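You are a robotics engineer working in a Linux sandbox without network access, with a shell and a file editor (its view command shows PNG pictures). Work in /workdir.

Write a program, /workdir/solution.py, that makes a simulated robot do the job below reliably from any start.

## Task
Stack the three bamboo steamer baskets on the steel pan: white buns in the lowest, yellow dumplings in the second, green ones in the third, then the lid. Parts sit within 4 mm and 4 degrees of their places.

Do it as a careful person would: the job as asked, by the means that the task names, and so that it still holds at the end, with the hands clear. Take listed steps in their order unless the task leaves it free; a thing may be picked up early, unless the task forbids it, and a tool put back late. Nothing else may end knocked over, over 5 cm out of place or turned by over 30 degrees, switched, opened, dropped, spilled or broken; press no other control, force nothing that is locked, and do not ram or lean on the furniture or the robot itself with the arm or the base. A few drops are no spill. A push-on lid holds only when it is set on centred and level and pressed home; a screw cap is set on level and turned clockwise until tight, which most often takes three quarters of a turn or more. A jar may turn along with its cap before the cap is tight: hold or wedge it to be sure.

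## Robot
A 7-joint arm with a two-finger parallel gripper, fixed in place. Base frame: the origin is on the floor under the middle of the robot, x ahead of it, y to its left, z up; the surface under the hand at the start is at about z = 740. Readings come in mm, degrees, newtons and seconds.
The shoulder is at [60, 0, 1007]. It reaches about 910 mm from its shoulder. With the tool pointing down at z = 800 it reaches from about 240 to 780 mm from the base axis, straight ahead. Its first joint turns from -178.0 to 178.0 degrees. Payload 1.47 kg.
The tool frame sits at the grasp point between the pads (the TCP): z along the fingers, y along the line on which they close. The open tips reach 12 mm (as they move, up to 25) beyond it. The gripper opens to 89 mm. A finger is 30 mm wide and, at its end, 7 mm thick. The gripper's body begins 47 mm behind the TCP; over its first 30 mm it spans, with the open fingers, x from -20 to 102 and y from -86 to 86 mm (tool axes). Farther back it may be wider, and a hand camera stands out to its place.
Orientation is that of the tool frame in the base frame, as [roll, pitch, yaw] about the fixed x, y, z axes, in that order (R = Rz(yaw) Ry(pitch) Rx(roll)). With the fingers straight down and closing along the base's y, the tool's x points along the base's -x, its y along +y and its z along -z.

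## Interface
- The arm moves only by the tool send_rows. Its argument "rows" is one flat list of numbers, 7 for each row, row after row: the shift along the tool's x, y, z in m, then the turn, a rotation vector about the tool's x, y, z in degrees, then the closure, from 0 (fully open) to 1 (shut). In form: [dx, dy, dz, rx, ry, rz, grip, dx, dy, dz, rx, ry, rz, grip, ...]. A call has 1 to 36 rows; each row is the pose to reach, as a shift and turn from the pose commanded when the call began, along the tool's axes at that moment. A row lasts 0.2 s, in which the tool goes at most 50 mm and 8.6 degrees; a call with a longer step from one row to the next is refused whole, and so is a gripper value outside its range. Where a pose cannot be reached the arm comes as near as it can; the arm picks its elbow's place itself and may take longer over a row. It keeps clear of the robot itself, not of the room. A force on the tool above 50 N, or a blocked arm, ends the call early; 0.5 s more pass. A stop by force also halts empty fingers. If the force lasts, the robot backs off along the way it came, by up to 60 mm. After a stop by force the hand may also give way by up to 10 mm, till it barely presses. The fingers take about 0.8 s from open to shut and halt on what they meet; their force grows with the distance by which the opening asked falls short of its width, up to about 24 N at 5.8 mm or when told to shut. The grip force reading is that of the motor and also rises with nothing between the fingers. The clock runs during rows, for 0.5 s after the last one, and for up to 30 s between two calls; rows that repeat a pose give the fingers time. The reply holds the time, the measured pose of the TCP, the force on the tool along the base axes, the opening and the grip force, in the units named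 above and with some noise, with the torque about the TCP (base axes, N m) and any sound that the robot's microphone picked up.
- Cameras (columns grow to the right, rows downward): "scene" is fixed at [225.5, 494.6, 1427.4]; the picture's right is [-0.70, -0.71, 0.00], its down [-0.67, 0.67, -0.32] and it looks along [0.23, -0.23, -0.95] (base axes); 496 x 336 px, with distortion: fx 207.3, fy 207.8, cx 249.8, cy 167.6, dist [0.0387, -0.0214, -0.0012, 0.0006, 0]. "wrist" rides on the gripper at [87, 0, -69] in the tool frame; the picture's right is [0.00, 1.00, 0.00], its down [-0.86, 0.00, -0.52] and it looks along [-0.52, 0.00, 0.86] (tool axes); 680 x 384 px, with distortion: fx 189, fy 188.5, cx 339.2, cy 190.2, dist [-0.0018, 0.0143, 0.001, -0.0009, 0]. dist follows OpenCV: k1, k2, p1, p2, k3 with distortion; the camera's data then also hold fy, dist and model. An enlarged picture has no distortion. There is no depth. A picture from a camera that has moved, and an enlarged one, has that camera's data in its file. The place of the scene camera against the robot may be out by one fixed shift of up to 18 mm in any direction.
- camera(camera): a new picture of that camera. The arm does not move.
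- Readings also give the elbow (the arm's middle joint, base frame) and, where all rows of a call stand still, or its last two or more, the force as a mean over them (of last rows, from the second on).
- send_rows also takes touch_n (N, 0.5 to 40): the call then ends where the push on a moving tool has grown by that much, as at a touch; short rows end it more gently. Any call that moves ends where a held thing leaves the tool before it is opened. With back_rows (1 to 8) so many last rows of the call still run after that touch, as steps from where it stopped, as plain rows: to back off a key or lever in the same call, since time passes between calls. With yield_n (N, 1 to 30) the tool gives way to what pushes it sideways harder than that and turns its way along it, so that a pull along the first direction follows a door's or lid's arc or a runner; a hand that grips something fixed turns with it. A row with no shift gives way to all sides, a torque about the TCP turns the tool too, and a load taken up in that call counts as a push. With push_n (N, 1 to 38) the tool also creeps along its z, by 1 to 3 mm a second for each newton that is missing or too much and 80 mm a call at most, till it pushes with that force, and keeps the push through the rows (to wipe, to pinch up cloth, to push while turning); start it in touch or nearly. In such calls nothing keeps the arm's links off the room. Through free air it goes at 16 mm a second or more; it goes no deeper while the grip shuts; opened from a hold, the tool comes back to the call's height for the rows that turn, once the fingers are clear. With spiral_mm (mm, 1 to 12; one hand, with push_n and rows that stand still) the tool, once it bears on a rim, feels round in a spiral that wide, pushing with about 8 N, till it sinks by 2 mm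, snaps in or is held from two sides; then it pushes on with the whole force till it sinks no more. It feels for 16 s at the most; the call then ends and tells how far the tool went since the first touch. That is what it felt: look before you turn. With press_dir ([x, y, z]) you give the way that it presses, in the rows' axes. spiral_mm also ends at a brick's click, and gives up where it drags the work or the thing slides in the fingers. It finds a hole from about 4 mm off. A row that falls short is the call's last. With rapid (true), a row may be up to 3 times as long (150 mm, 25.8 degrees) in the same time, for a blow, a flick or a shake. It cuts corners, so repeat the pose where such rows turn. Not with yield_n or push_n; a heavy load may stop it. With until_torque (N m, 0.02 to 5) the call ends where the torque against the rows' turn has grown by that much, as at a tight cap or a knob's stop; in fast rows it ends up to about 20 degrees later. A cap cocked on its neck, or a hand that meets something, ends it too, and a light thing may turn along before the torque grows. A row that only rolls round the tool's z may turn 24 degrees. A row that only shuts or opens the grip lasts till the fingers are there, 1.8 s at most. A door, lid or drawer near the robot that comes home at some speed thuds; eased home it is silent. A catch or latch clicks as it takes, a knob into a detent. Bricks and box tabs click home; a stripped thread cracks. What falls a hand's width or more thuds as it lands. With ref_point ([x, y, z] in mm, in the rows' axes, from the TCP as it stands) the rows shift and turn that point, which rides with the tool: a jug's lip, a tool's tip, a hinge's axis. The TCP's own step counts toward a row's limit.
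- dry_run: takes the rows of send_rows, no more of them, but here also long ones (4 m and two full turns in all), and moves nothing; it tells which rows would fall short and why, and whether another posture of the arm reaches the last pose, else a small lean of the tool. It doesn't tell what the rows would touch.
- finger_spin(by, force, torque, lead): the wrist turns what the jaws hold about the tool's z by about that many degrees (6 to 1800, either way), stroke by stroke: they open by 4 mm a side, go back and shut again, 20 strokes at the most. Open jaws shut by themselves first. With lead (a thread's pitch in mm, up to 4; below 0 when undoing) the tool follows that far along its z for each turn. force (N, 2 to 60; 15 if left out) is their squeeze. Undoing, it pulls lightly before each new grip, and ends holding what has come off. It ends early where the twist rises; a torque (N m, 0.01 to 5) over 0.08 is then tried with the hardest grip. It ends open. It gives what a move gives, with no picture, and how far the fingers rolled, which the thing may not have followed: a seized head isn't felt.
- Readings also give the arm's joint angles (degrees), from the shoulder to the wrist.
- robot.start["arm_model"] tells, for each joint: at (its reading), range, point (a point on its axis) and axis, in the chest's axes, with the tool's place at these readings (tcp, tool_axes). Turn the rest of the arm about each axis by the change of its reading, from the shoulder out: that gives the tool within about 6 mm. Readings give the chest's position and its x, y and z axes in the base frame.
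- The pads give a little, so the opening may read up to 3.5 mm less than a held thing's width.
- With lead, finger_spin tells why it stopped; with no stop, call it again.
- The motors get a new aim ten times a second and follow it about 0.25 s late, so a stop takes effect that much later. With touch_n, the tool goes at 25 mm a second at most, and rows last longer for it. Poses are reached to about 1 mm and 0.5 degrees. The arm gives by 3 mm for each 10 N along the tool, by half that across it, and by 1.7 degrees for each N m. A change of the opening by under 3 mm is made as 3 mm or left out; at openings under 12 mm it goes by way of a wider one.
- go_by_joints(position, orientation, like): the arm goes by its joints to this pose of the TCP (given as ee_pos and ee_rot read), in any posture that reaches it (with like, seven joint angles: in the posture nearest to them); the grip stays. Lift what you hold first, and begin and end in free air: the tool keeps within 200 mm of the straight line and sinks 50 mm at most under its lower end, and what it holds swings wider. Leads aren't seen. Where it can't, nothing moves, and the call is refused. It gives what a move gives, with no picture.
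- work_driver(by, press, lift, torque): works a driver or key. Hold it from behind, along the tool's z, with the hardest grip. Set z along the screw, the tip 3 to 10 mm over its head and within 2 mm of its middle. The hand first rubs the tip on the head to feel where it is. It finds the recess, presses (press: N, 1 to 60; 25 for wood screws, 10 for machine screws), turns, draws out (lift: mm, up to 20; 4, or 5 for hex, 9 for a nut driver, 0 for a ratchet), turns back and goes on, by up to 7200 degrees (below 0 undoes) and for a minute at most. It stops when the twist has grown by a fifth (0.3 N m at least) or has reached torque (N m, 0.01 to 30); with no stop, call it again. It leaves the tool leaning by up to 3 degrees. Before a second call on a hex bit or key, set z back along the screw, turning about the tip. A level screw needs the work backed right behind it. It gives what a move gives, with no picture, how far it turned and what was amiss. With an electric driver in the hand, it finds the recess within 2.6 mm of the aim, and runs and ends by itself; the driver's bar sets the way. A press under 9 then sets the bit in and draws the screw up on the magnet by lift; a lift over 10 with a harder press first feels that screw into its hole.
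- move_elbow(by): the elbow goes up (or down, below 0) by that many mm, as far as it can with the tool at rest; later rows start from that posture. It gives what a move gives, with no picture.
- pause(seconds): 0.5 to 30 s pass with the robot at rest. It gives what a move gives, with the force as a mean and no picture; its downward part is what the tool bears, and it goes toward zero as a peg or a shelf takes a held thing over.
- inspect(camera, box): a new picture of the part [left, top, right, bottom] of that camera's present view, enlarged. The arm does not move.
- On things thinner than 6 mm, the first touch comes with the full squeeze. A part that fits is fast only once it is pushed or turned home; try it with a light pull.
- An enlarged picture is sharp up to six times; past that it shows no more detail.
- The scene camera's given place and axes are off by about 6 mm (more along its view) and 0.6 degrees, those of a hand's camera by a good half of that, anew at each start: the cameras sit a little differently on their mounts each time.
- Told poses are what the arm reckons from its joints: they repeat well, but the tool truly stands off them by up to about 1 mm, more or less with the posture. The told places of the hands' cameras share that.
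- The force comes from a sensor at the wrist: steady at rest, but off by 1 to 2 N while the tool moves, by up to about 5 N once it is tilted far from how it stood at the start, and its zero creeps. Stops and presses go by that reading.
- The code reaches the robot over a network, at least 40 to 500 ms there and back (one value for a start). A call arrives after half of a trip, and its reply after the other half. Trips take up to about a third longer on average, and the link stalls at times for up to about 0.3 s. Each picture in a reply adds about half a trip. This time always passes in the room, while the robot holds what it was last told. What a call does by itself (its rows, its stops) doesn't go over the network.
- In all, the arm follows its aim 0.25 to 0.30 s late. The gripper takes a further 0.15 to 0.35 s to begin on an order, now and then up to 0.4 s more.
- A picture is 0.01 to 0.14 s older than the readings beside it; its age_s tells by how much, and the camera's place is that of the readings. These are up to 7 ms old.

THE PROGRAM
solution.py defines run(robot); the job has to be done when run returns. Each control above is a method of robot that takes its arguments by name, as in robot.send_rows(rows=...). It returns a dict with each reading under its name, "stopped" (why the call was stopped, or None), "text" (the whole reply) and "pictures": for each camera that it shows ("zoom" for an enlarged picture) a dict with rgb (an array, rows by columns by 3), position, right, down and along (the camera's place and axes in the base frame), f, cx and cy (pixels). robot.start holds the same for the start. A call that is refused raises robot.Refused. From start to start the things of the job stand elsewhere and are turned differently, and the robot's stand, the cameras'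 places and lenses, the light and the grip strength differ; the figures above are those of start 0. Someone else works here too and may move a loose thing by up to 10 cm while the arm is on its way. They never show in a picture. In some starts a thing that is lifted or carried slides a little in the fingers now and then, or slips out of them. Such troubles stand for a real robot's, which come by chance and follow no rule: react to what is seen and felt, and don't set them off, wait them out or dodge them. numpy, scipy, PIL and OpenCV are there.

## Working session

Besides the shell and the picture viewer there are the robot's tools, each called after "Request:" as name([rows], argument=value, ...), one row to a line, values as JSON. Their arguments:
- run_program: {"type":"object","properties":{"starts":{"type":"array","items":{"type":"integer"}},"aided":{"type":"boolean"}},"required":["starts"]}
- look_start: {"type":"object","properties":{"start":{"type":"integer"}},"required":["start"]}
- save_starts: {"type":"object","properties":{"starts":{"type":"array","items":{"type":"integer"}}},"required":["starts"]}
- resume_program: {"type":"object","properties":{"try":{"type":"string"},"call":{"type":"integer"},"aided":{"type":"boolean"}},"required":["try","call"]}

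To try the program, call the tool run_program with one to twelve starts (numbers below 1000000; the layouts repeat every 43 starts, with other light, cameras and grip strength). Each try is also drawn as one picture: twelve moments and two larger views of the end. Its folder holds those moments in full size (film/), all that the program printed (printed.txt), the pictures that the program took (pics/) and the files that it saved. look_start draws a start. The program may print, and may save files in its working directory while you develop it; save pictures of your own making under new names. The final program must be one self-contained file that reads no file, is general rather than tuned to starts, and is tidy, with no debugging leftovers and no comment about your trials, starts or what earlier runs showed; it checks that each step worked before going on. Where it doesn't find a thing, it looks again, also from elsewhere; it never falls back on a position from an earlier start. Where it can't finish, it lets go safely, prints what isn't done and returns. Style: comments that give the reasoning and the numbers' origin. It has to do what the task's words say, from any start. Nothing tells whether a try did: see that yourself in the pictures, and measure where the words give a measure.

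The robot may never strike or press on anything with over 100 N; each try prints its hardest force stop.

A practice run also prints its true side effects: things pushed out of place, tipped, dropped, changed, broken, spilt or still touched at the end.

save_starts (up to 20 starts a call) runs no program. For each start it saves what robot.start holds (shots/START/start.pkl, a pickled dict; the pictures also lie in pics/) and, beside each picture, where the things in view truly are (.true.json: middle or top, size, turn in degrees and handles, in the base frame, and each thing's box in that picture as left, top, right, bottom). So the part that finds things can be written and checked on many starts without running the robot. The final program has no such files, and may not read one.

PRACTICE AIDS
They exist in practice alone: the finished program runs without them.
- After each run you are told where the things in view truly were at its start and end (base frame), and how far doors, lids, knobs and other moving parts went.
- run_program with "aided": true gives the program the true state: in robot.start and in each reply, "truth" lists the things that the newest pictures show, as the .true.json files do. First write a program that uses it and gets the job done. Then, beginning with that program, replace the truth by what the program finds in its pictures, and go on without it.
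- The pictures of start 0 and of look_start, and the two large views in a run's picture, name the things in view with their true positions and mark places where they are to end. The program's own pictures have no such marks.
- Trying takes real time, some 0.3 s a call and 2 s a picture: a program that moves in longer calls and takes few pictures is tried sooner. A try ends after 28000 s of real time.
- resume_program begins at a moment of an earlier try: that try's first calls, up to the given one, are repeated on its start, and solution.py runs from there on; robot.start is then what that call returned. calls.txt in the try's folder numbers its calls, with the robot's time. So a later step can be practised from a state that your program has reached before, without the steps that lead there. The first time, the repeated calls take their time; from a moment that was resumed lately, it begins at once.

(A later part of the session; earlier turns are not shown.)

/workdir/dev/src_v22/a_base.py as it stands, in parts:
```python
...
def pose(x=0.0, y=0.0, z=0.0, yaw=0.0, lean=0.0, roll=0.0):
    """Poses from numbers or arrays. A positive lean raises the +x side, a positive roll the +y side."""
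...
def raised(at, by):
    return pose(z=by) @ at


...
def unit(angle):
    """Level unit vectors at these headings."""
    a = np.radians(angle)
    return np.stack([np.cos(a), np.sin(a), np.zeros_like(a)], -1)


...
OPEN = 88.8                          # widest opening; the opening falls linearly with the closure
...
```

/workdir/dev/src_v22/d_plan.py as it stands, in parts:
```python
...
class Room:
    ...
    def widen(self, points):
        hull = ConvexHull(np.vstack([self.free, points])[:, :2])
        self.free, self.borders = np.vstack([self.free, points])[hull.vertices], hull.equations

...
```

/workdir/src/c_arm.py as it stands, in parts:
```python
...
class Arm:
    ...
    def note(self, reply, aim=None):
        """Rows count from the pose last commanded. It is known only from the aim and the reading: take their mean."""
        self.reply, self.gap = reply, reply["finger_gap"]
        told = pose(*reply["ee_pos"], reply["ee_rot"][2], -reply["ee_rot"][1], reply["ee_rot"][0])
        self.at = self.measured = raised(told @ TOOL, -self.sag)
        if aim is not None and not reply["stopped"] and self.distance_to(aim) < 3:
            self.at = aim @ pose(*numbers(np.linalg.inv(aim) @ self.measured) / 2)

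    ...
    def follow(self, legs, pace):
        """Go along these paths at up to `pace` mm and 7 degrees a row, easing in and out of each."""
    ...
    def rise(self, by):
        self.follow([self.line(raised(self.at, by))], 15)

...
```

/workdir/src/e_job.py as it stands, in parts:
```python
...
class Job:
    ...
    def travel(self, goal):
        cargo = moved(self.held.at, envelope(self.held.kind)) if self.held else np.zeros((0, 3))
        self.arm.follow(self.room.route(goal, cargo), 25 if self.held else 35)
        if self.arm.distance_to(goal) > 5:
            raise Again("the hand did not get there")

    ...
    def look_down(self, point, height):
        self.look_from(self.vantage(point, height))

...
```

```bash
cd /workdir && cat > dev/e12.py <<'E'

def run(robot):
    job=Job(robot); arm=job.arm; out=[]
    def R(*rs,**k):
        t0=arm.reply['time_s']; r=robot.send_rows(rows=[float(x) for dz,rz,g in rs for x in (0,0,dz/1000,0,0,rz,1-g/OPEN)],**k); arm.note(r); arm.asked_gap=rs[-1][2]
        return '%s%.1f/%.1f'%('!'*bool(r['stopped']),r['finger_gap'],r['grasp_force'])
    for wide,hs in ((38,np.arange(23,27.1,.15)),(33.3,np.arange(23,27.1,.15)),(43,np.arange(28.5,32,.15)),(54,np.arange(38,42,.15))):
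        line=[]
        for h in hs: R((0,0,wide)); line.append('%.2f:%s'%(h,R((0,0,h)).split('/')[0]))
        out.append(f'from {wide}: '+' '.join(line))
    job.room.widen(np.array([300,330,740]) + 200 * unit(np.arange(0, 360, 30)))
    job.look_down(np.array([300,330,740.]),320); t=[t for t in robot.camera(camera='wrist')['truth'] if 'lid' in t['name']][0]
    hand=pose(*t['centre'][:2],740+33+24.8,55); arm.asked_gap=45; job.travel(raised(hand,40)); arm.follow([arm.line(hand)],10); R((0,0,0)); R((0,0,40))
    line=[]
    for h in np.arange(25.2,23.3,-.1):
        line.append('%.1f:'%h)
        for i in range(2): R((0,0,38)); R((0,0,h)); line.append(R((0,0,h),(0,0,h)))
    out.append('knob '+' '.join(line))
    for h1,h2 in ((24.6,24.0),(24.6,23.6),(24.6,23.3),(25.6,24.6),(25.6,24.2)):
        R((0,0,38)); out.append(f'{h1} then {h2}: '+' '.join([R((0,0,h1)),R((0,0,h2)),R((0,0,h2),(0,0,h2))]))
    for h2 in (24.3,24.6,25.0,25.5,26,26.5):
        R((0,0,38)); out.append(f'23.6 then {h2}: '+' '.join([R((0,0,23.6)),R((0,0,h2)),R((0,0,h2),(0,0,h2))]))
    R((0,0,45)); arm.rise(50)
    open('trace.txt','w').write('\n'.join(out)+'\n')
E
cat src/a_base.py src/b_vision.py src/c_arm.py src/d_plan.py src/e_job.py dev/e12.py > solution.py
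```

```text
(no output)
```

Request:
run_program(starts=[5,4], aided=true)

```text
start 5: the program ran to its end; ended at 470 s after 380 calls; force stops 0; side effects: none; picture: runs/031_start5/film.png
truly, at the start (base frame, mm): steel steamer pan middle [419.0, 383.0, 767.0], turned -7.0 degrees; bamboo basket middle [422.0, 139.0, 768.0], turned -45.0 degrees; pork bun middle [216.0, 635.0, 759.0], turned -53.0 degrees; pork bun middle [307.0, 551.0, 759.0], turned -41.0 degrees; pork bun middle [232.0, 562.0, 759.0], turned -29.0 degrees; bamboo basket middle [556.0, 252.0, 768.0], turned -20.0 degrees; open dumpling middle [162.0, 576.0, 760.0], turned -53.0 degrees; open dumpling middle [253.0, 492.0, 760.0], turned -41.0 degrees; open dumpling middle [116.0, 530.0, 760.0], turned -29.0 degrees; open dumpling middle [182.0, 507.0, 760.0], turned -17.0 degrees; bamboo basket middle [625.0, 29.0, 768.0], turned 135.0 degrees; crescent dumpling middle [196.0, 441.0, 758.0], turned -53.0 degrees; crescent dumpling middle [83.0, 466.0, 758.0], turned -41.0 degrees; crescent dumpling middle [143.0, 405.0, 758.0], turned -29.0 degrees; woven steamer lid middle [259.0, 292.0, 766.0], turned 136.0 degrees; red gift box right inner wall middle [-11.0, 626.0, 741.0], turned to 0.0 degrees (shut 90.0, open 0.0)
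truly, at the end (base frame, mm): steel steamer pan middle [419.0, 383.0, 767.0], turned -7.0 degrees; bamboo basket middle [422.0, 139.0, 768.0], turned -45.0 degrees; pork bun middle [216.0, 635.0, 759.0], turned -53.0 degrees; pork bun middle [307.0, 551.0, 759.0], turned -41.0 degrees; pork bun middle [232.0, 562.0, 759.0], turned -29.0 degrees; bamboo basket middle [556.0, 252.0, 768.0], turned -20.0 degrees; open dumpling middle [162.0, 576.0, 760.0], turned -53.0 degrees; open dumpling middle [253.0, 492.0, 760.0], turned -41.0 degrees; open dumpling middle [116.0, 530.0, 760.0], turned -29.0 degrees; open dumpling middle [182.0, 507.0, 760.0], turned -17.0 degrees; bamboo basket middle [625.0, 29.0, 768.0], turned 135.0 degrees; crescent dumpling middle [196.0, 441.0, 758.0], turned -53.0 degrees; crescent dumpling middle [83.0, 466.0, 758.0], turned -41.0 degrees; crescent dumpling middle [143.0, 405.0, 758.0], turned -29.0 degrees; woven steamer lid middle [259.0, 291.0, 766.0], turned 137.0 degrees; blue dim sum tray middle [190.0, 516.0, 746.0], turned -43.0 degrees
truly, parts that move: red gift box right inner wall turns from 90 (shut) to 0 (open) degrees: 0 at the start, 0 to 0 on the way, 0 at the end

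start 4: the program ran to its end; ended at 642 s after 380 calls; force stops 0; side effects: none; picture: runs/031_start4/film.png
truly, at the start (base frame, mm): steel steamer pan middle [454.0, 489.0, 767.0], turned -7.0 degrees; bamboo basket middle [442.0, 237.0, 768.0], turned -41.0 degrees; pork bun middle [294.0, 728.0, 759.0], turned -63.0 degrees; pork bun middle [368.0, 629.0, 759.0], turned -51.0 degrees; pork bun middle [296.0, 653.0, 759.0], turned -39.0 degrees; bamboo basket middle [596.0, 357.0, 768.0], turned -23.0 degrees; open dumpling middle [229.0, 681.0, 760.0], turned -63.0 degrees; open dumpling middle [303.0, 581.0, 760.0], turned -51.0 degrees; open dumpling middle [176.0, 643.0, 760.0], turned -39.0 degrees; open dumpling middle [237.0, 609.0, 760.0], turned -27.0 degrees; bamboo basket middle [689.0, 177.0, 768.0], turned 64.0 degrees; crescent dumpling middle [238.0, 541.0, 758.0], turned -63.0 degrees; crescent dumpling middle [132.0, 587.0, 758.0], turned -51.0 degrees; crescent dumpling middle [180.0, 516.0, 758.0], turned -39.0 degrees; woven steamer lid middle [310.0, 367.0, 766.0], turned 139.0 degrees; blue dim sum tray middle [246.0, 616.0, 746.0], turned -53.0 degrees
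truly, at the end (base frame, mm): steel steamer pan middle [454.0, 489.0, 767.0], turned -7.0 degrees; bamboo basket middle [442.0, 237.0, 768.0], turned -41.0 degrees; pork bun middle [294.0, 728.0, 759.0], turned -63.0 degrees; pork bun middle [368.0, 629.0, 759.0], turned -51.0 degrees; pork bun middle [296.0, 653.0, 759.0], turned -39.0 degrees; bamboo basket middle [596.0, 357.0, 768.0], turned -23.0 degrees; open dumpling middle [229.0, 681.0, 760.0], turned -63.0 degrees; open dumpling middle [303.0, 581.0, 760.0], turned -51.0 degrees; open dumpling middle [176.0, 643.0, 760.0], turned -39.0 degrees; open dumpling middle [237.0, 609.0, 760.0], turned -27.0 degrees; bamboo basket middle [689.0, 177.0, 768.0], turned 64.0 degrees; crescent dumpling middle [238.0, 541.0, 758.0], turned -63.0 degrees; crescent dumpling middle [132.0, 587.0, 758.0], turned -51.0 degrees; crescent dumpling middle [180.0, 516.0, 758.0], turned -39.0 degrees; woven steamer lid middle [309.0, 368.0, 766.0], turned 140.0 degrees; blue dim sum tray middle [246.0, 616.0, 746.0], turned -53.0 degrees
```

```bash
cd /workdir && cat runs/031_start5/trace.txt runs/031_start4/trace.txt
```

```text
from 38: 23.00:23.2 23.15:23.2 23.30:23.2 23.45:23.2 23.60:23.2 23.75:23.2 23.90:24.4 24.05:24.4 24.20:24.4 24.35:24.4 24.50:24.4 24.65:24.4 24.80:24.4 24.95:25.2 25.10:25.2 25.25:25.2 25.40:25.2 25.55:25.2 25.70:25.2 25.85:26.4 26.00:26.4 26.15:26.4 26.30:26.4 26.45:26.4 26.60:26.4 26.75:26.4 26.90:27.3 27.05:27.3
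from 33.3: 23.00:23.2 23.15:23.2 23.30:23.2 23.45:23.2 23.60:23.2 23.75:23.2 23.90:24.4 24.05:24.4 24.20:24.4 24.35:24.4 24.50:24.4 24.65:24.4 24.80:24.4 24.95:25.2 25.10:25.2 25.25:25.2 25.40:25.2 25.55:25.2 25.70:25.2 25.85:26.4 26.00:26.4 26.15:26.4 26.30:26.4 26.45:26.4 26.60:26.4 26.75:26.4 26.90:27.3 27.05:27.3
from 43: 28.50:28.4 28.65:28.4 28.80:28.4 28.95:29.3 29.10:29.3 29.25:29.3 29.40:29.3 29.55:29.3 29.70:29.3 29.85:30.4 30.00:30.4 30.15:30.4 30.30:30.4 30.45:30.4 30.60:30.4 30.75:30.4 30.90:31.3 31.05:31.3 31.20:31.3 31.35:31.3 31.50:31.3 31.65:31.3 31.80:32.5 31.95:32.5
from 54: 38.00:38.3 38.15:38.3 38.30:38.3 38.45:38.3 38.60:38.3 38.75:39.1 38.90:39.1 39.05:39.1 39.20:39.1 39.35:39.1 39.50:39.1 39.65:39.1 39.80:40.0 39.95:40.0 40.10:40.0 40.25:40.0 40.40:40.0 40.55:40.0 40.70:40.0 40.85:41.2 41.00:41.2 41.15:41.2 41.30:41.2 41.45:41.2 41.60:41.2 41.75:42.0 41.90:42.0
knob 25.2: 25.5/0.1 25.5/0.0 25.1: 25.5/0.2 25.5/0.1 25.0: 25.5/1.7 25.5/0.6 24.9: 25.5/1.8 25.5/0.7 24.8: 25.5/1.9 25.5/2.0 24.7: 25.5/2.6 25.5/2.4 24.6: 25.5/2.2 25.5/2.0 24.5: 25.5/2.0 25.5/2.2 24.4: 25.5/2.4 25.5/2.5 24.3: 25.5/2.0 25.5/24.4 24.2: 25.5/23.8 25.5/24.5 24.1: 25.5/24.6 25.5/24.7 24.0: 25.5/17.6 25.5/17.7 23.9: 25.5/18.3 25.5/17.2 23.8: 25.5/18.0 25.5/18.1 23.7: 25.5/18.1 25.5/17.8 23.6: 25.5/17.8 25.5/18.0 23.5: 25.5/18.2 25.5/17.8 23.4: 25.5/18.4 25.5/17.8
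24.6 then 24.0: 25.5/2.1 25.5/17.6 25.5/17.4
24.6 then 23.6: 25.5/2.1 25.5/17.8 25.5/17.5
24.6 then 23.3: 25.5/2.0 25.5/17.7 25.5/17.9
25.6 then 24.6: 25.5/0.2 25.5/0.6 25.5/0.0
25.6 then 24.2: 25.5/0.0 25.5/0.1 25.5/0.1
23.6 then 24.3: 25.5/18.2 25.5/17.6 25.5/24.1
23.6 then 24.6: 25.5/18.9 25.5/2.4 25.5/1.5
23.6 then 25.0: 25.5/18.3 25.5/0.0 25.5/0.1
23.6 then 25.5: 25.5/18.3 25.5/0.6 25.5/0.1
23.6 then 26: 25.5/17.3 26.1/0.1 26.1/0.1
23.6 then 26.5: 25.5/17.8 26.4/0.0 26.4/0.1
from 38: 23.00:23.8 23.15:23.8 23.30:23.8 23.45:23.8 23.60:23.8 23.75:23.8 23.90:23.8 24.05:24.5 24.20:24.5 24.35:24.5 24.50:24.5 24.65:24.5 24.80:24.5 24.95:24.5 25.10:25.6 25.25:25.6 25.40:25.6 25.55:25.6 25.70:25.6 25.85:25.6 26.00:26.3 26.15:26.3 26.30:26.3 26.45:26.3 26.60:26.3 26.75:26.3 26.90:26.3 27.05:27.7
from 33.3: 23.00:23.8 23.15:23.8 23.30:23.8 23.45:23.8 23.60:23.8 23.75:23.8 23.90:23.8 24.05:24.5 24.20:24.5 24.35:24.5 24.50:24.5 24.65:24.5 24.80:24.5 24.95:25.6 25.10:25.6 25.25:25.6 25.40:25.6 25.55:25.6 25.70:25.6 25.85:25.6 26.00:26.3 26.15:26.3 26.30:26.3 26.45:26.3 26.60:26.3 26.75:26.3 26.90:26.3 27.05:27.7
from 43: 28.50:28.4 28.65:28.4 28.80:28.4 28.95:29.5 29.10:29.5 29.25:29.5 29.40:29.5 29.55:29.5 29.70:29.5 29.85:29.5 30.00:30.2 30.15:30.2 30.30:30.2 30.45:30.2 30.60:30.2 30.75:30.2 30.90:30.2 31.05:31.7 31.20:31.7 31.35:31.7 31.50:31.7 31.65:31.7 31.80:31.7 31.95:32.4
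from 54: 38.00:38.5 38.15:38.5 38.30:38.5 38.45:38.5 38.60:38.5 38.75:38.5 38.90:39.2 39.05:39.2 39.20:39.2 39.35:39.2 39.50:39.2 39.65:39.2 39.80:39.2 39.95:40.3 40.10:40.3 40.25:40.3 40.40:40.3 40.55:40.3 40.70:40.3 40.85:40.3 41.00:41.0 41.15:41.0 41.30:41.0 41.45:41.0 41.60:41.0 41.75:41.0 41.90:42.5
knob 25.2: 25.6/1.0 25.6/0.1 25.1: 25.6/2.1 25.6/0.8 25.0: 25.6/2.0 25.6/0.7 24.9: 25.6/2.2 25.6/0.9 24.8: 25.6/2.1 25.6/2.8 24.7: 25.6/2.4 25.6/2.9 24.6: 25.6/2.8 25.6/3.2 24.5: 25.6/2.3 25.6/2.1 24.4: 25.6/2.4 !34.6/0.9 24.3: 25.6/26.8 25.6/27.4 24.2: 25.6/26.9 25.6/27.2 24.1: 25.6/16.9 25.6/17.4 24.0: 25.6/17.1 25.6/17.8 23.9: 25.6/17.3 25.6/17.2 23.8: 25.6/17.3 25.6/17.6 23.7: 25.6/17.4 25.6/17.0 23.6: 25.6/17.6 25.6/17.3 23.5: 25.6/17.8 25.6/17.1 23.4: 25.6/17.3 25.6/17.9
24.6 then 24.0: 25.6/2.0 25.6/14.3 25.6/14.9
24.6 then 23.6: 25.6/1.8 25.6/17.2 25.6/16.1
24.6 then 23.3: 25.6/2.2 25.6/16.4 25.6/16.7
25.6 then 24.6: 25.6/0.0 !25.6/2.4 25.6/2.5
25.6 then 24.2: 25.6/0.4 25.6/26.3 25.6/26.6
23.6 then 24.3: 25.6/17.9 25.6/16.9 25.6/26.6
23.6 then 24.6: 25.6/17.1 25.6/3.0 25.6/3.5
23.6 then 25.0: 25.6/17.1 25.6/1.0 25.6/1.1
23.6 then 25.5: 25.6/17.2 25.6/1.1 25.6/0.8
23.6 then 26: 25.6/17.7 25.6/0.1 25.6/0.2
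23.6 then 26.5: 25.6/16.8 26.3/0.0 26.3/0.1
```

```bash
cd /workdir && cat dev/mk.sh && cat src/a_base.py src/b_vision.py
```

```text
#!/bin/sh
cd /workdir; cat src/a_base.py src/b_vision.py src/c_arm.py src/d_plan.py src/e_job.py > solution.py
[ "$1" = final ] || cat dev/dbg.py >> solution.py
python3 -c "import ast;ast.parse(open('solution.py').read())" && wc -l solution.py
"""Build the dim sum steamer: pan, basket, buns, basket, yellow dumplings, basket, green dumplings, lid.

Everything is found with the wrist camera, which is first calibrated on the spot. Each thing is
looked at again right before it is gripped and after it is set down, and is gripped anew if it
does not sit as the leaflet draws it. Lengths are in mm and angles in degrees.

A pose is a 4x4 matrix with z up. A thing's origin is the middle of its foot. The hand's origin
is the TCP, with x towards the wrist camera and y along the line on which the fingers close.
"""
from dataclasses import dataclass

import cv2
import numpy as np
from scipy.ndimage import gaussian_filter1d
from scipy.optimize import least_squares
from scipy.spatial import ConvexHull
from scipy.spatial.transform import Rotation


class Trouble(Exception):
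    """The job cannot be finished."""


    """A step did not work out: look again and repeat it."""


# ---------------------------------------------------------------- geometry

def pose(x=0.0, y=0.0, z=0.0, yaw=0.0, lean=0.0, roll=0.0):
    """Poses from numbers or arrays. A positive lean raises the +x side, a positive roll the +y side."""
    x, y, z, yaw, lean, roll = np.broadcast_arrays(x, y, z, yaw, lean, roll)
    angles = np.stack([yaw, -lean, roll], -1).reshape(-1, 3)
    out = np.zeros(x.shape + (4, 4))
    out[..., :3, :3] = Rotation.from_euler("ZYX", angles, degrees=True).as_matrix().reshape(x.shape + (3, 3))
    out[..., 3] = np.stack([x, y, z, np.ones(x.shape)], -1)
    return out


def numbers(at):
    """x, y, z, yaw, lean and roll of one pose."""
    yaw, pitch, roll = Rotation.from_matrix(at[:3, :3]).as_euler("ZYX", degrees=True)
    return np.array([*at[:3, 3], yaw, -pitch, roll])


def moved(at, points):
    """Points of a pose's own frame in the base frame (for many poses: one set for each)."""
    return points @ np.swapaxes(at[..., :3, :3], -1, -2) + at[..., None, :3, 3]


def raised(at, by):
    return pose(z=by) @ at


def yaw_of(at):
    return np.degrees(np.arctan2(at[..., 1, 0], at[..., 0, 0]))


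def tilt_of(at):
    return np.degrees(np.arccos(np.clip(at[..., 2, 2], -1, 1)))


def apart(a, b):
    """Level distance between two poses."""
    return np.linalg.norm(a[..., :2, 3] - b[..., :2, 3], axis=-1)


def wrap(angle, period=360):
    return (angle + period / 2) % period - period / 2


def unit(angle):
    """Level unit vectors at these headings."""
    a = np.radians(angle)
    return np.stack([np.cos(a), np.sin(a), np.zeros_like(a)], -1)


def every(*choices):
    """All combinations of the choices, as one flat array for each."""
    return [grid.ravel() for grid in np.meshgrid(*choices, indexing="ij")]


# ---------------------------------------------------------------- the things

@dataclass(frozen=True, eq=False)
class Kind:
    name: str
    count: int
    radius: float
    height: float
    solids: tuple        # upright shapes that bound it; see `solid`
    period: float = 0    # the turn after which it looks the same; 0 if it is round
    rings: tuple = ()    # (radius, height) of the circular edges that show from above
    width: float = 0     # between the pads, not squeezed
    hold: float = 0      # the opening asked for to hold it
    slack: tuple = ()    # how much wider the fingers may open to pass over it, the roomiest first
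    tips: float = 0      # the fingertips' height over its foot when it is gripped
    places: tuple = (0,)  # headings of its places on the stack, from the pan's x axis
    spread: float = 0    # their distance from the stack's axis


def solid(radius, top, a=0j, b=0j, hollow=-99):
    """All that is lower than `top` and between `hollow` and `radius` from the line a-b (x + iy)."""
    return a, b, hollow, radius, top


# Sizes are measured on the things. The places are read off the leaflet's drawings: the pan's handles
# lie along its y axis, and so do the baskets' slats. Food dents at 7 N; its holds give about 2 N.
# A green dumpling is widest at its foot and has to be gripped there. A yellow one is gripped high, so
# that the thick part of the fingers passes over its neighbours.
PAN = Kind("pan", 1, 79, 54, (solid(79, 54), solid(13, 42, -12 + 95j, 12 + 95j), solid(13, 42, -12 - 95j, 12 - 95j)),
           180, ((78.4, 54), (64.9, 54), (62.8, 52)))
BASKET = Kind("basket", 3, 69, 57, (solid(69.5, 57, hollow=62),),
              180, ((69.3, 57), (64.2, 57), (62.6, 55)), width=8, slack=(22,), tips=29)
LID = Kind("lid", 1, 69, 53, (solid(69.5, 30), solid(13, 53)),
           180, ((69.2, 24.5), (64.2, 24.5)), width=26, slack=(20,), tips=33)
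BUN = Kind("white bun", 3, 22, 31, (solid(22.3, 18), solid(18, 25), solid(10, 31)),
           width=44, hold=39.5, slack=(10, 5), tips=3.5, places=(-90, 30, 150), spread=32)
YELLOW = Kind("yellow dumpling", 4, 16.5, 32, (solid(16.5, 27), solid(8, 32)), 0, ((13, 27), (3.4, 31.3)),
              width=33, hold=30, slack=(10, 5), tips=11, places=(-67.5, 22.5, 112.5, 202.5), spread=32)
GREEN = Kind("green dumpling", 3, 26, 28, (solid(14, 14, -5, 5), solid(9, 14, -17, 17), solid(6, 28, -15, 15)), 360,
             width=28, hold=24.5, slack=(10, 4), tips=2.3, places=(-90, 30, 150), spread=33.5)
CORNERS = (98 + 143j, -98 + 143j, -98 - 143j, 98 - 143j)
TRAY = Kind("tray", 1, 176, 12, tuple(solid(2, 12, CORNERS[i - 1], CORNERS[i]) for i in range(4)), 180)
FOODS = (BUN, YELLOW, GREEN)

COUNTER = 740            # the counter's height, as the job gives it
NEST = 8                 # a basket's or the lid's foot sinks this far into what is under it
STACK_HEIGHT = 246       # from the counter to the top of the lid's knob
BASKET_FLOOR = 11        # top of the slats over the foot
WALL_MIDDLE = 65.3       # radius at which flat pads meet a basket's wall
DOT_HEIGHT = 31.3        # middle of the red dot on a yellow dumpling
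TRAY_HALF = (100, 145)   # half the tray's width and length
TRAY_FLOOR = 4


@dataclass(eq=False)
class Thing:
    kind: Kind
    at: np.ndarray

    def solids(self):
        rows = np.array(self.kind.solids, complex)
        rows[:, :2] = rows[:, :2] * np.exp(1j * np.radians(yaw_of(self.at))) + complex(*self.at[:2, 3])
        rows[:, 4] += self.at[2, 3] + self.kind.radius * np.sin(np.radians(tilt_of(self.at)))
        return rows


def envelope(kind):
    """Points of a round cage that holds a thing: its lower edge first, then its upper edge."""
    ring = unit(np.arange(0, 360, 15)) * kind.radius
    return np.vstack([ring, ring + (0, 0, kind.rings[0][1] if kind is LID else kind.height)])


def distances(points, solids):
    """For each point and each solid: how far beside it and how far over it the point is (below 0 within)."""
    a, b = solids[:, 0], solids[:, 1]
    hollow, radius, top = solids[:, 2:].real.T
    offset = (points[..., 0] + 1j * points[..., 1])[..., None] - a
    share = np.clip((offset * np.conj(b - a)).real / (np.abs(b - a) ** 2 + 1e-9), 0, 1)
    distance = np.abs(offset - share * (b - a))
    return np.maximum(distance - radius, hollow - distance), points[..., 2, None] - top


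def bun_body():
    """Points on a bun: a dome, widest 9 mm over its flat foot."""
    around, rise = every(np.arange(0, 360, 10), np.radians(np.arange(-30, 90, 10)))
    radius = 22.3 * np.cos(rise) ** np.where(rise > 0, 0.85, 1)
    return unit(around) * radius[:, None] + np.outer(9 + np.where(rise > 0, 19, 18) * np.sin(rise), (0, 0, 1))


def green_body():
    """Points on a green dumpling: long along x, bulging towards -y, with a crest on top."""
    along = np.sin(np.linspace(-np.pi / 2, np.pi / 2, 25))
    full = np.maximum(1 - along ** 2, 0)
    x, middle, half, crest = 25.2 * along, 3.5 - 3.9 * full, 14 * full ** 0.46, 23.7 * full ** 0.41
    layers = [(side * wide, z) for side in (-1, 1) for wide, z in ((0.85, 0), (1, 5.1), (0.94, 5.1 + 0.24 * crest))]
    return np.vstack([np.c_[x, middle + wide * half, z + 0 * x] for wide, z in layers + [(0, 5.1 + crest)]])


BODIES = {BUN: bun_body(), GREEN: green_body()}


# ---------------------------------------------------------------- the hand's shape

OPEN = 88.8                          # widest opening; the opening falls linearly with the closure
TOOL = np.diag([1.0, -1, -1, 1])     # turns the hand's frame into the robot's tool frame, and back


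def tip_length(gap):
    """How far the fingertips reach under the TCP; they swing on links (measured by touch)."""
    return np.interp(gap, (0, 13, 27, 34, 44, 58, 71, 89), (24.5, 25, 24.8, 24.6, 23.8, 21.6, 18.4, 12.3))


def finger_boxes(gap):
    """Both fingers as boxes (low corner, high corner); they thicken in steps from the tip up."""
    tip, steps = -tip_length(gap), ((7, 0, 17), (10.5, 17, 40), (15.5, 40, 55), (28, 55, 70), (42, 70, 85))
    return [((-15, side * gap / 2, tip + low), (15, side * (gap / 2 + thick), tip + high))
            for side in (-1, 1) for thick, low, high in steps]


# The gripper's body, the camera, the box opposite the camera and the wrist.
BODY_BOXES = [((-25, -55, 47), (25, 55, 70)), ((25, -22, 47), (105, 22, 70)),
              ((-70, -22, 65), (-25, 22, 70)), ((-50, -55, 100), (50, 55, 160))]


def undersides(boxes, step):
    """Points on the boxes' lower faces, which is where the hand would meet things that stand on the counter."""
    def spaced(a, b):
        return np.linspace(a, b, int(np.ceil(abs(b - a) / step)) + 1)
    return np.vstack([np.column_stack(every(spaced(low[0], high[0]), spaced(low[1], high[1]), [low[2]]))
                      for low, high in boxes])


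def hand_points(gap):
    """Points of the slim ends of the fingers, and points of the bulk above them."""
    boxes = finger_boxes(gap)
    slim = [box for box in boxes if box[0][2] + tip_length(gap) < 50]
    return undersides(slim, 7.5), undersides([box for box in boxes if box not in slim] + BODY_BOXES, 22)


# ---------------------------------------------------------------- pictures

def log_colours(rgb):
    """Brightness, red over green and green over blue, as logarithms: the last two ignore light and shade."""
    level = np.log(cv2.GaussianBlur(rgb.astype(np.float32), (0, 0), 0.7) + 6)
    return np.dstack([level.mean(2), level[..., 0] - level[..., 1], level[..., 1] - level[..., 2]])


def colour_cast(picture):
    """The camera's cast. Counter and walls are grey and fill most of a wide picture."""
    colours = log_colours(picture["rgb"])
    rows, columns = colours.shape[:2]
    cast = np.median(colours[:rows * 3 // 5, columns // 7:-columns // 7], axis=(0, 1))
    return cast * np.float32([0, 1, 1])


# Measured (red over green, green over blue): bamboo (0.2, 0.37), tray (-0.14, -0.24), bun (0.02, 0.05),
# green dumpling (-0.2, 0.5), a yellow dumpling's pink top (0.2, 0.07) and its red dot (0.76, 0.65).
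def is_bamboo(c):
    return (c[..., 1] > 0.04) & (c[..., 1] < 0.45) & (c[..., 2] > 0.2) & (c[..., 2] < 0.7)


def is_blue(c):
    return c[..., 1] + c[..., 2] < -0.19


def is_grey(c):
    return (np.abs(c[..., 1]) < 0.12) & (c[..., 2] > -0.1) & (c[..., 2] < 0.2)


def is_green(c):
    return (c[..., 1] < -0.06) & (c[..., 2] > 0.2)


def is_pink(c):
    return (c[..., 1] > 0.08) & (c[..., 1] > c[..., 2] - 0.03)


def is_dot(c):
    return (c[..., 1] > 0.48) & (c[..., 2] > 0.25)


def camera_pose(picture):
    at = np.eye(4)
    at[:3] = np.column_stack([picture[key] for key in ("right", "down", "along", "position")])
    return at


def pixels(picture, camera, points):
    """Where points show in a picture taken from this camera pose, and their depth."""
    local = (points - camera[:3, 3]) @ camera[:3, :3]
    depth = np.maximum(local[..., 2], 1.0)
    # The lens model only holds within the picture, whose corners lie about 2.1 focal lengths out.
    x, y = np.clip(local[..., 0] / depth, -2.2, 2.2), np.clip(local[..., 1] / depth, -2.2, 2.2)
    k1, k2, p1, p2, k3 = picture.get("dist", (0,) * 5)
    r2 = x * x + y * y
    gain = 1 + r2 * (k1 + r2 * (k2 + r2 * k3))
    x, y = x * gain + 2 * p1 * x * y + p2 * (r2 + 2 * x * x), y * gain + 2 * p2 * x * y + p1 * (r2 + 2 * y * y)
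    return np.stack([picture["cx"] + picture["f"] * x, picture["cy"] + picture.get("fy", picture["f"]) * y], -1), depth


class View:
    """A picture with its camera; `mount` is the camera's true pose within the pose that the robot tells."""

    def __init__(self, picture, cast, mount=np.eye(4)):
        self.picture = picture
        self.camera = camera_pose(picture) @ mount
        self.colours = log_colours(picture["rgb"]) - cast
        self.clear = np.ones(self.colours.shape[:2], np.float32)

    def project(self, points):
        return pixels(self.picture, self.camera, points)[0]

    def grain(self, points):
        """The size of a pixel at these points."""
        return pixels(self.picture, self.camera, points)[1] / self.picture["f"]

    def hide(self, points):
        """Disregard the part of the picture that a convex body of these points covers."""
        cv2.fillConvexPoly(self.clear, cv2.convexHull(self.project(points).astype(np.int32)), 0.0)

    def sample(self, points):
        """Colours at a 2D array of points, and whether each point is in clear view."""
        where = self.project(points).astype(np.float32)
        return (cv2.remap(self.colours, where, None, cv2.INTER_LINEAR, borderMode=cv2.BORDER_REPLICATE),
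                cv2.remap(self.clear, where, None, cv2.INTER_LINEAR) > 0.99)


class Plan:
    """A view redrawn as if seen straight from above, true to scale at the height of `centre`."""

    def __init__(self, view, centre, half, step):
        self.step = step
        offsets = np.arange(-half, half + step / 2, step)
        self.x, self.y = np.meshgrid(offsets, offsets)
        self.points = np.dstack([self.x, self.y, 0 * self.x]) + centre
        self.colours, self.seen = view.sample(self.points)

    def slopes(self, blur):
        """Gradients of the three colour channels as complex numbers, whose angle is a heading."""
        smooth = cv2.GaussianBlur(self.colours, (0, 0), blur / self.step)
        dy, dx = np.gradient(smooth, self.step, axis=(0, 1))
        return dx + 1j * dy

    def blobs(self, mask, least, most):
        """The points of each connected patch whose area lies in this range."""
        count, labels, stats, _ = cv2.connectedComponentsWithStats((mask & self.seen).astype(np.uint8))
        return [self.points[labels == i] for i in range(1, count)
                if least <= stats[i, cv2.CC_STAT_AREA] * self.step ** 2 <= most]

    def circles(self, radii, least):
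        """Centres round which the edges run along circles of these radii, the best first."""
        slopes = self.slopes(max(self.step, 1.0))
        # Squaring makes dark-to-light and light-to-dark alike; 0.012 per mm is the slope of mere grain.
        field = (slopes ** 2).sum(2) / ((np.abs(slopes) ** 2).sum(2) + 0.012 ** 2) * self.seen
        n = int(max(radii) / self.step) + 3
        offset = self.step * (np.arange(-n, n + 1) + 1j * np.arange(-n, n + 1)[:, None])
        band = sum(np.exp(-((np.abs(offset) - r) / (1.5 * self.step)) ** 2) for r in radii)
        band /= band.sum()
        kernel = band * np.exp(2j * np.angle(offset))

        def summed(image, weights):
            return cv2.filter2D(image.astype(np.float32), -1, weights, borderType=cv2.BORDER_CONSTANT)
        share = summed(self.seen, band)
        score = (summed(field.real, kernel.real) + summed(field.imag, kernel.imag)) / np.maximum(share, 0.5)
        peaks = (score >= cv2.dilate(score, np.ones((n, n), np.uint8))) & (score > least)
        return self.points[peaks][np.argsort(-score[peaks])]


# ---------------------------------------------------------------- finding things

def outline(view, kind, at):
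    """A thing's edges in its own frame: points (station, edge, xyz) and an outward direction per station."""
    if kind.rings:
        normals = unit(np.arange(0, 360, 3.0))
        return np.stack([normals * r + (0, 0, z) for r, z in kind.rings], 1), normals
    body = BODIES[kind]
    corners = body[ConvexHull(view.project(moved(at, body))).vertices]
    corners = np.vstack([corners, corners[:1]])
    length = np.r_[0, np.cumsum(np.linalg.norm(np.diff(corners, axis=0), axis=1))]
    points = np.column_stack([np.interp(np.linspace(0, length[-1], 72, endpoint=False), length, c) for c in corners.T])
    eye = (np.linalg.inv(at) @ view.camera)[:3, 3]
    normals = np.cross(np.roll(points, -1, 0) - np.roll(points, 1, 0), points - eye)
    normals *= np.sign(((points - body.mean(0)) * normals).sum(1))[:, None] / np.linalg.norm(normals, axis=1)[:, None]
    return points[:, None], normals


def edge_offsets(view, points, normals, reach):
    """For each station: how far along its normal the edges fit best, how strong they are, and if it is in view."""
    grain = float(np.median(view.grain(points)))
    step = max(0.15, 0.4 * grain)
    shifts = np.arange(-reach - 2 * grain - 1, reach + 2 * grain + 1, step)
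    lines = points[:, :, None] + normals[:, None, None] * shifts[:, None]
    colours, seen = view.sample(lines.reshape(-1, len(shifts), 3))
    slope = gaussian_filter1d(colours, max(0.3, 0.8 * grain) / step, axis=1, order=1, mode="nearest") / step
    # The square root lets several faint edges in the right spacing outweigh a single strong one.
    strength = np.sqrt(np.linalg.norm(slope * (1, 1.5, 1.5), axis=2)).reshape(lines.shape[:3]).mean(1)
    best = np.argmax(strength * (np.abs(shifts) <= reach) * (1 - 0.2 * (shifts / reach) ** 2), axis=1)
    return shifts[best], strength[np.arange(len(best)), best], seen.reshape(lines.shape[:3]).all((1, 2))


# Which of a pose's six numbers a fit may change.
LEVEL, TURNED, RAISED, SLID, SWUNG = (0, 1), (0, 1, 3), (0, 1, 2), (0, 2), (0, 2, 4)


def fit(view, kind, at, free=LEVEL, reaches=(7, 4, 2.5), frame=None):
    """Move a pose until the thing's edges lie on the picture's; along the axes of `frame`, or else level ones."""
    frame = pose(*at[:3, 3]) if frame is None else frame
    within, change = np.linalg.inv(frame) @ at, np.zeros(6)
    for reach in reaches:
        own, normals = outline(view, kind, at)
        points, normals = moved(at, own), normals @ at[:3, :3].T
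        offsets, _, seen = edge_offsets(view, points, normals, reach)
        if seen.mean() < 0.2:
            break
        own, points, normals, offsets = own[seen, 0], points[seen, 0], normals[seen], offsets[seen]
        found = view.project(points + normals * offsets[:, None])
        # Misses are taken across the edge in the picture, and scaled to mm at the thing.
        along = view.project(points + np.cross(normals, at[:3, 2]) * bool(kind.rings)) - view.project(points)
        out = view.project(points + normals) - view.project(points)
        out -= along * ((out * along).sum(1) / ((along ** 2).sum(1) + 1e-9))[:, None]
        out *= (view.grain(points) / np.linalg.norm(out, axis=1))[:, None]

        def misses(x):
            # The last unknown grows the outline: blur makes a bright thing look a little larger.
            change[list(free)] = x[:-1]
            shown = view.project(moved(frame @ pose(*change) @ within, own))
            return np.r_[((shown - found) * out).sum(1) + x[-1], 0.01 * x[:-1], x[-1] * (1 if free is LEVEL else 10)]
        misses(least_squares(misses, np.r_[change[list(free)], 0], loss="cauchy", f_scale=reach / 6, x_scale=1.0,
                             xtol=1e-3, ftol=1e-4).x)
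        at = frame @ pose(*change) @ within
    return at


def agreement(view, kind, at):
    """The share of a thing's outline along which the clearest edge for some way round lies on it."""
    own, normals = outline(view, kind, at)
    close = 0.8 + 0.6 * view.grain(at[:3, 3])
    offsets, _, seen = edge_offsets(view, moved(at, own), normals @ at[:3, :3].T, 4 * close)
    if seen.mean() < 0.2:
        return 0.0
    return np.mean(np.abs(offsets[seen] - np.clip(np.median(offsets[seen]), -close / 2, close / 2)) < close)


def share_of(view, test, at, radii, height):
    """The share of points on these circles round a pose whose colour passes a test."""
    colours, seen = view.sample(moved(at, np.stack([unit(np.arange(0, 360, 10)) * r + (0, 0, height) for r in radii])))
    return test(colours)[seen].mean() if seen.any() else 0.0


def looks_like(view, kind, at):
    """Whether the colours within a fitted outline are those of this kind of thing."""
    if kind is PAN:
        return min(share_of(view, is_grey, at, radii, PAN.height) for radii in ((68, 72, 76), (15, 30, 45, 60))) > 0.7
    if kind is BUN:
        return share_of(view, is_grey, at, (4, 9, 14), 20) > 0.8
    if kind is YELLOW:
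        return share_of(view, is_pink, at, (6, 8), 29) > 0.6
    if kind is GREEN:
        return share_of(view, is_green, at, (3, 7), 14) > 0.8
    rim = kind.rings[0][1]
    if share_of(view, is_bamboo, at, (66,), rim) < 0.7:
        return False
    # The lid is as bright as its rim all over; a basket's shaded inside is far darker (by about 0.6).
    colours, seen = view.sample(moved(at, np.stack([unit(np.arange(0, 360, 5)) * r + (0, 0, rim) for r in (66.5, 25, 35, 45, 50)])))
    if not seen[1:].any():
        return False
    hollow = np.median(colours[0, seen[0], 0]) - np.percentile(colours[1:, :, 0][seen[1:]], 30) > 0.25
    return hollow == (kind is BASKET)


def refind(view, kind, at, least=0.55):
    """The exact pose of a thing that stands within a few mm of this one, or None."""
    at = fit(view, kind, at, TURNED if kind is GREEN else LEVEL)
    return at if agreement(view, kind, at) > least and looks_like(view, kind, at) else None


def find(view, kind, centre, half):
    """Poses of all things of a kind that stand at the height of `centre` and within `half` of it."""
    height = {BUN: 11, GREEN: 8, YELLOW: DOT_HEIGHT}.get(kind) or kind.rings[0][1]
    step = max(0.5 if kind is YELLOW else 1.0, (half + kind.radius) / 350)
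    plan = Plan(view, np.add(centre, (0, 0, height)), half + kind.radius, step)
    if kind is YELLOW:
        guesses = [pose(*blob.mean(0)) for blob in plan.blobs(is_dot(plan.colours), 10, 110)]
    elif kind is GREEN:
        guesses = [pose(*blob.mean(0), long_axis(blob)) for blob in plan.blobs(is_green(plan.colours), 600, 2600)]
    else:
        radii = [BUN.radius + 0.7] if kind is BUN else [r for r, _ in kind.rings[:2]]
        guesses = [pose(*point) for point in plan.circles(radii, 0.3)[:12]]
    found = []
    for guess in guesses:
        guess = raised(guess, -height)
        if kind is GREEN:
            guess = right_way_round(view, guess)
        at = refind(view, kind, guess, 0.72)
        if at is not None and all(apart(at, other) > kind.radius / 2 for other in found):
            found.append(at)
    return found


def long_axis(points):
    spread = points[:, :2] - points[:, :2].mean(0)
    return np.degrees(np.angle(((spread[:, 0] + 1j * spread[:, 1]) ** 2).sum())) / 2


def right_way_round(view, at):
    """Of a green dumpling's two possible headings, the one whose bulge is on the side where the picture has it."""
    def miss(trial):
        own, normals = outline(view, GREEN, trial)
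        offsets, _, seen = edge_offsets(view, moved(trial, own), normals @ trial[:3, :3].T, 2.5)
        return np.minimum(np.abs(offsets - np.median(offsets)), 1.5)[seen].sum() / max(seen.sum(), 1)
    return min((fit(view, GREEN, at @ pose(yaw=turn), TURNED) for turn in (0, 180)), key=miss)


def edge_heading(view, at, height, radii, blur, fold):
    """The heading across the edges in a ring round a pose; they repeat `fold` times in a full turn."""
    plan = Plan(view, moved(at, np.array([[0, 0, height]]))[0], radii[1] + 3 * blur, 0.5)
    slope = plan.slopes(blur)[..., 0]
    radius = np.hypot(plan.x, plan.y)
    use = plan.seen & (radius >= radii[0]) & (radius < radii[1])
    return np.degrees(np.angle((np.abs(slope) ** 2 * np.exp(1j * fold * np.angle(slope)))[use].sum())) / fold


def handle_outline(view, kind, at):
    """The pan's two wire handles, laid out as `outline` does: both sides of each straight piece."""
    pieces = [((-14, 104.5), (14, 104.5)), ((20.5, 85), (18.5, 99)), ((-20.5, 85), (-18.5, 99))]
    points, normals = [], []
    for side in (-1, 1):
        for a, b in side * np.array(pieces):
            normal = np.array([b[1] - a[1], a[0] - b[0], 0]) / np.linalg.norm(b - a)
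            for p in np.linspace(a, b, 10):
                points.append([np.r_[p, 39] + normal * edge for edge in (-2.3, 2.3)])
                normals.append(normal)
    return np.array(points), np.array(normals)


def with_heading(view, kind, at):
    """The pose turned to the pan's handles, a basket's slats or the lid's weave, as seen from above."""
    if kind is BASKET:
        yaw = edge_heading(view, at, BASKET_FLOOR, (0, 46), 0.7, 2)
    elif kind is LID:
        # The weave's squares give the axes; its broad stripes, which run at 45 degrees, tell x from y.
        squares, stripes = edge_heading(view, at, 27, (20, 54), 0.5, 4), edge_heading(view, at, 27, (20, 50), 4, 2) + 45
        yaw = stripes + wrap(squares - stripes, 90)
    else:
        own, normals = handle_outline(view, kind, at)

        def strength_at(yaw):
            trial = pose(*at[:3, 3], yaw)
            _, strength, seen = edge_offsets(view, moved(trial, own), normals @ trial[:3, :3].T, 0.8)
            return (strength * seen).sum()
        yaw = max(np.arange(0, 180, 1.5), key=strength_at)
        yaw = max(yaw + np.arange(-1.5, 1.6, 0.25), key=strength_at)
    q = numbers(at)
    return pose(*q[:3], yaw) if tilt_of(at) < 0.1 else at @ pose(yaw=yaw - q[3])


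def find_tray(view, centre, half):
    """The tray's pose from its blue patch, or None unless its whole outline is in view."""
    plan = Plan(view, np.add(centre, (0, 0, TRAY.height - 2)), half, max(1.0, half / 400))
    blue = cv2.morphologyEx(is_blue(plan.colours).astype(np.uint8), cv2.MORPH_OPEN, np.ones((3, 3), np.uint8))
    for blob in plan.blobs(blue > 0, 25e3, 75e3):
        middle, size, yaw = cv2.minAreaRect(blob[:, :2].astype(np.float32))
        if np.abs(np.sort(size) - 2 * np.array(TRAY_HALF)).max() < 14:
            return pose(*middle, centre[2], yaw + 90 * (size[0] > size[1]))
    return None
```

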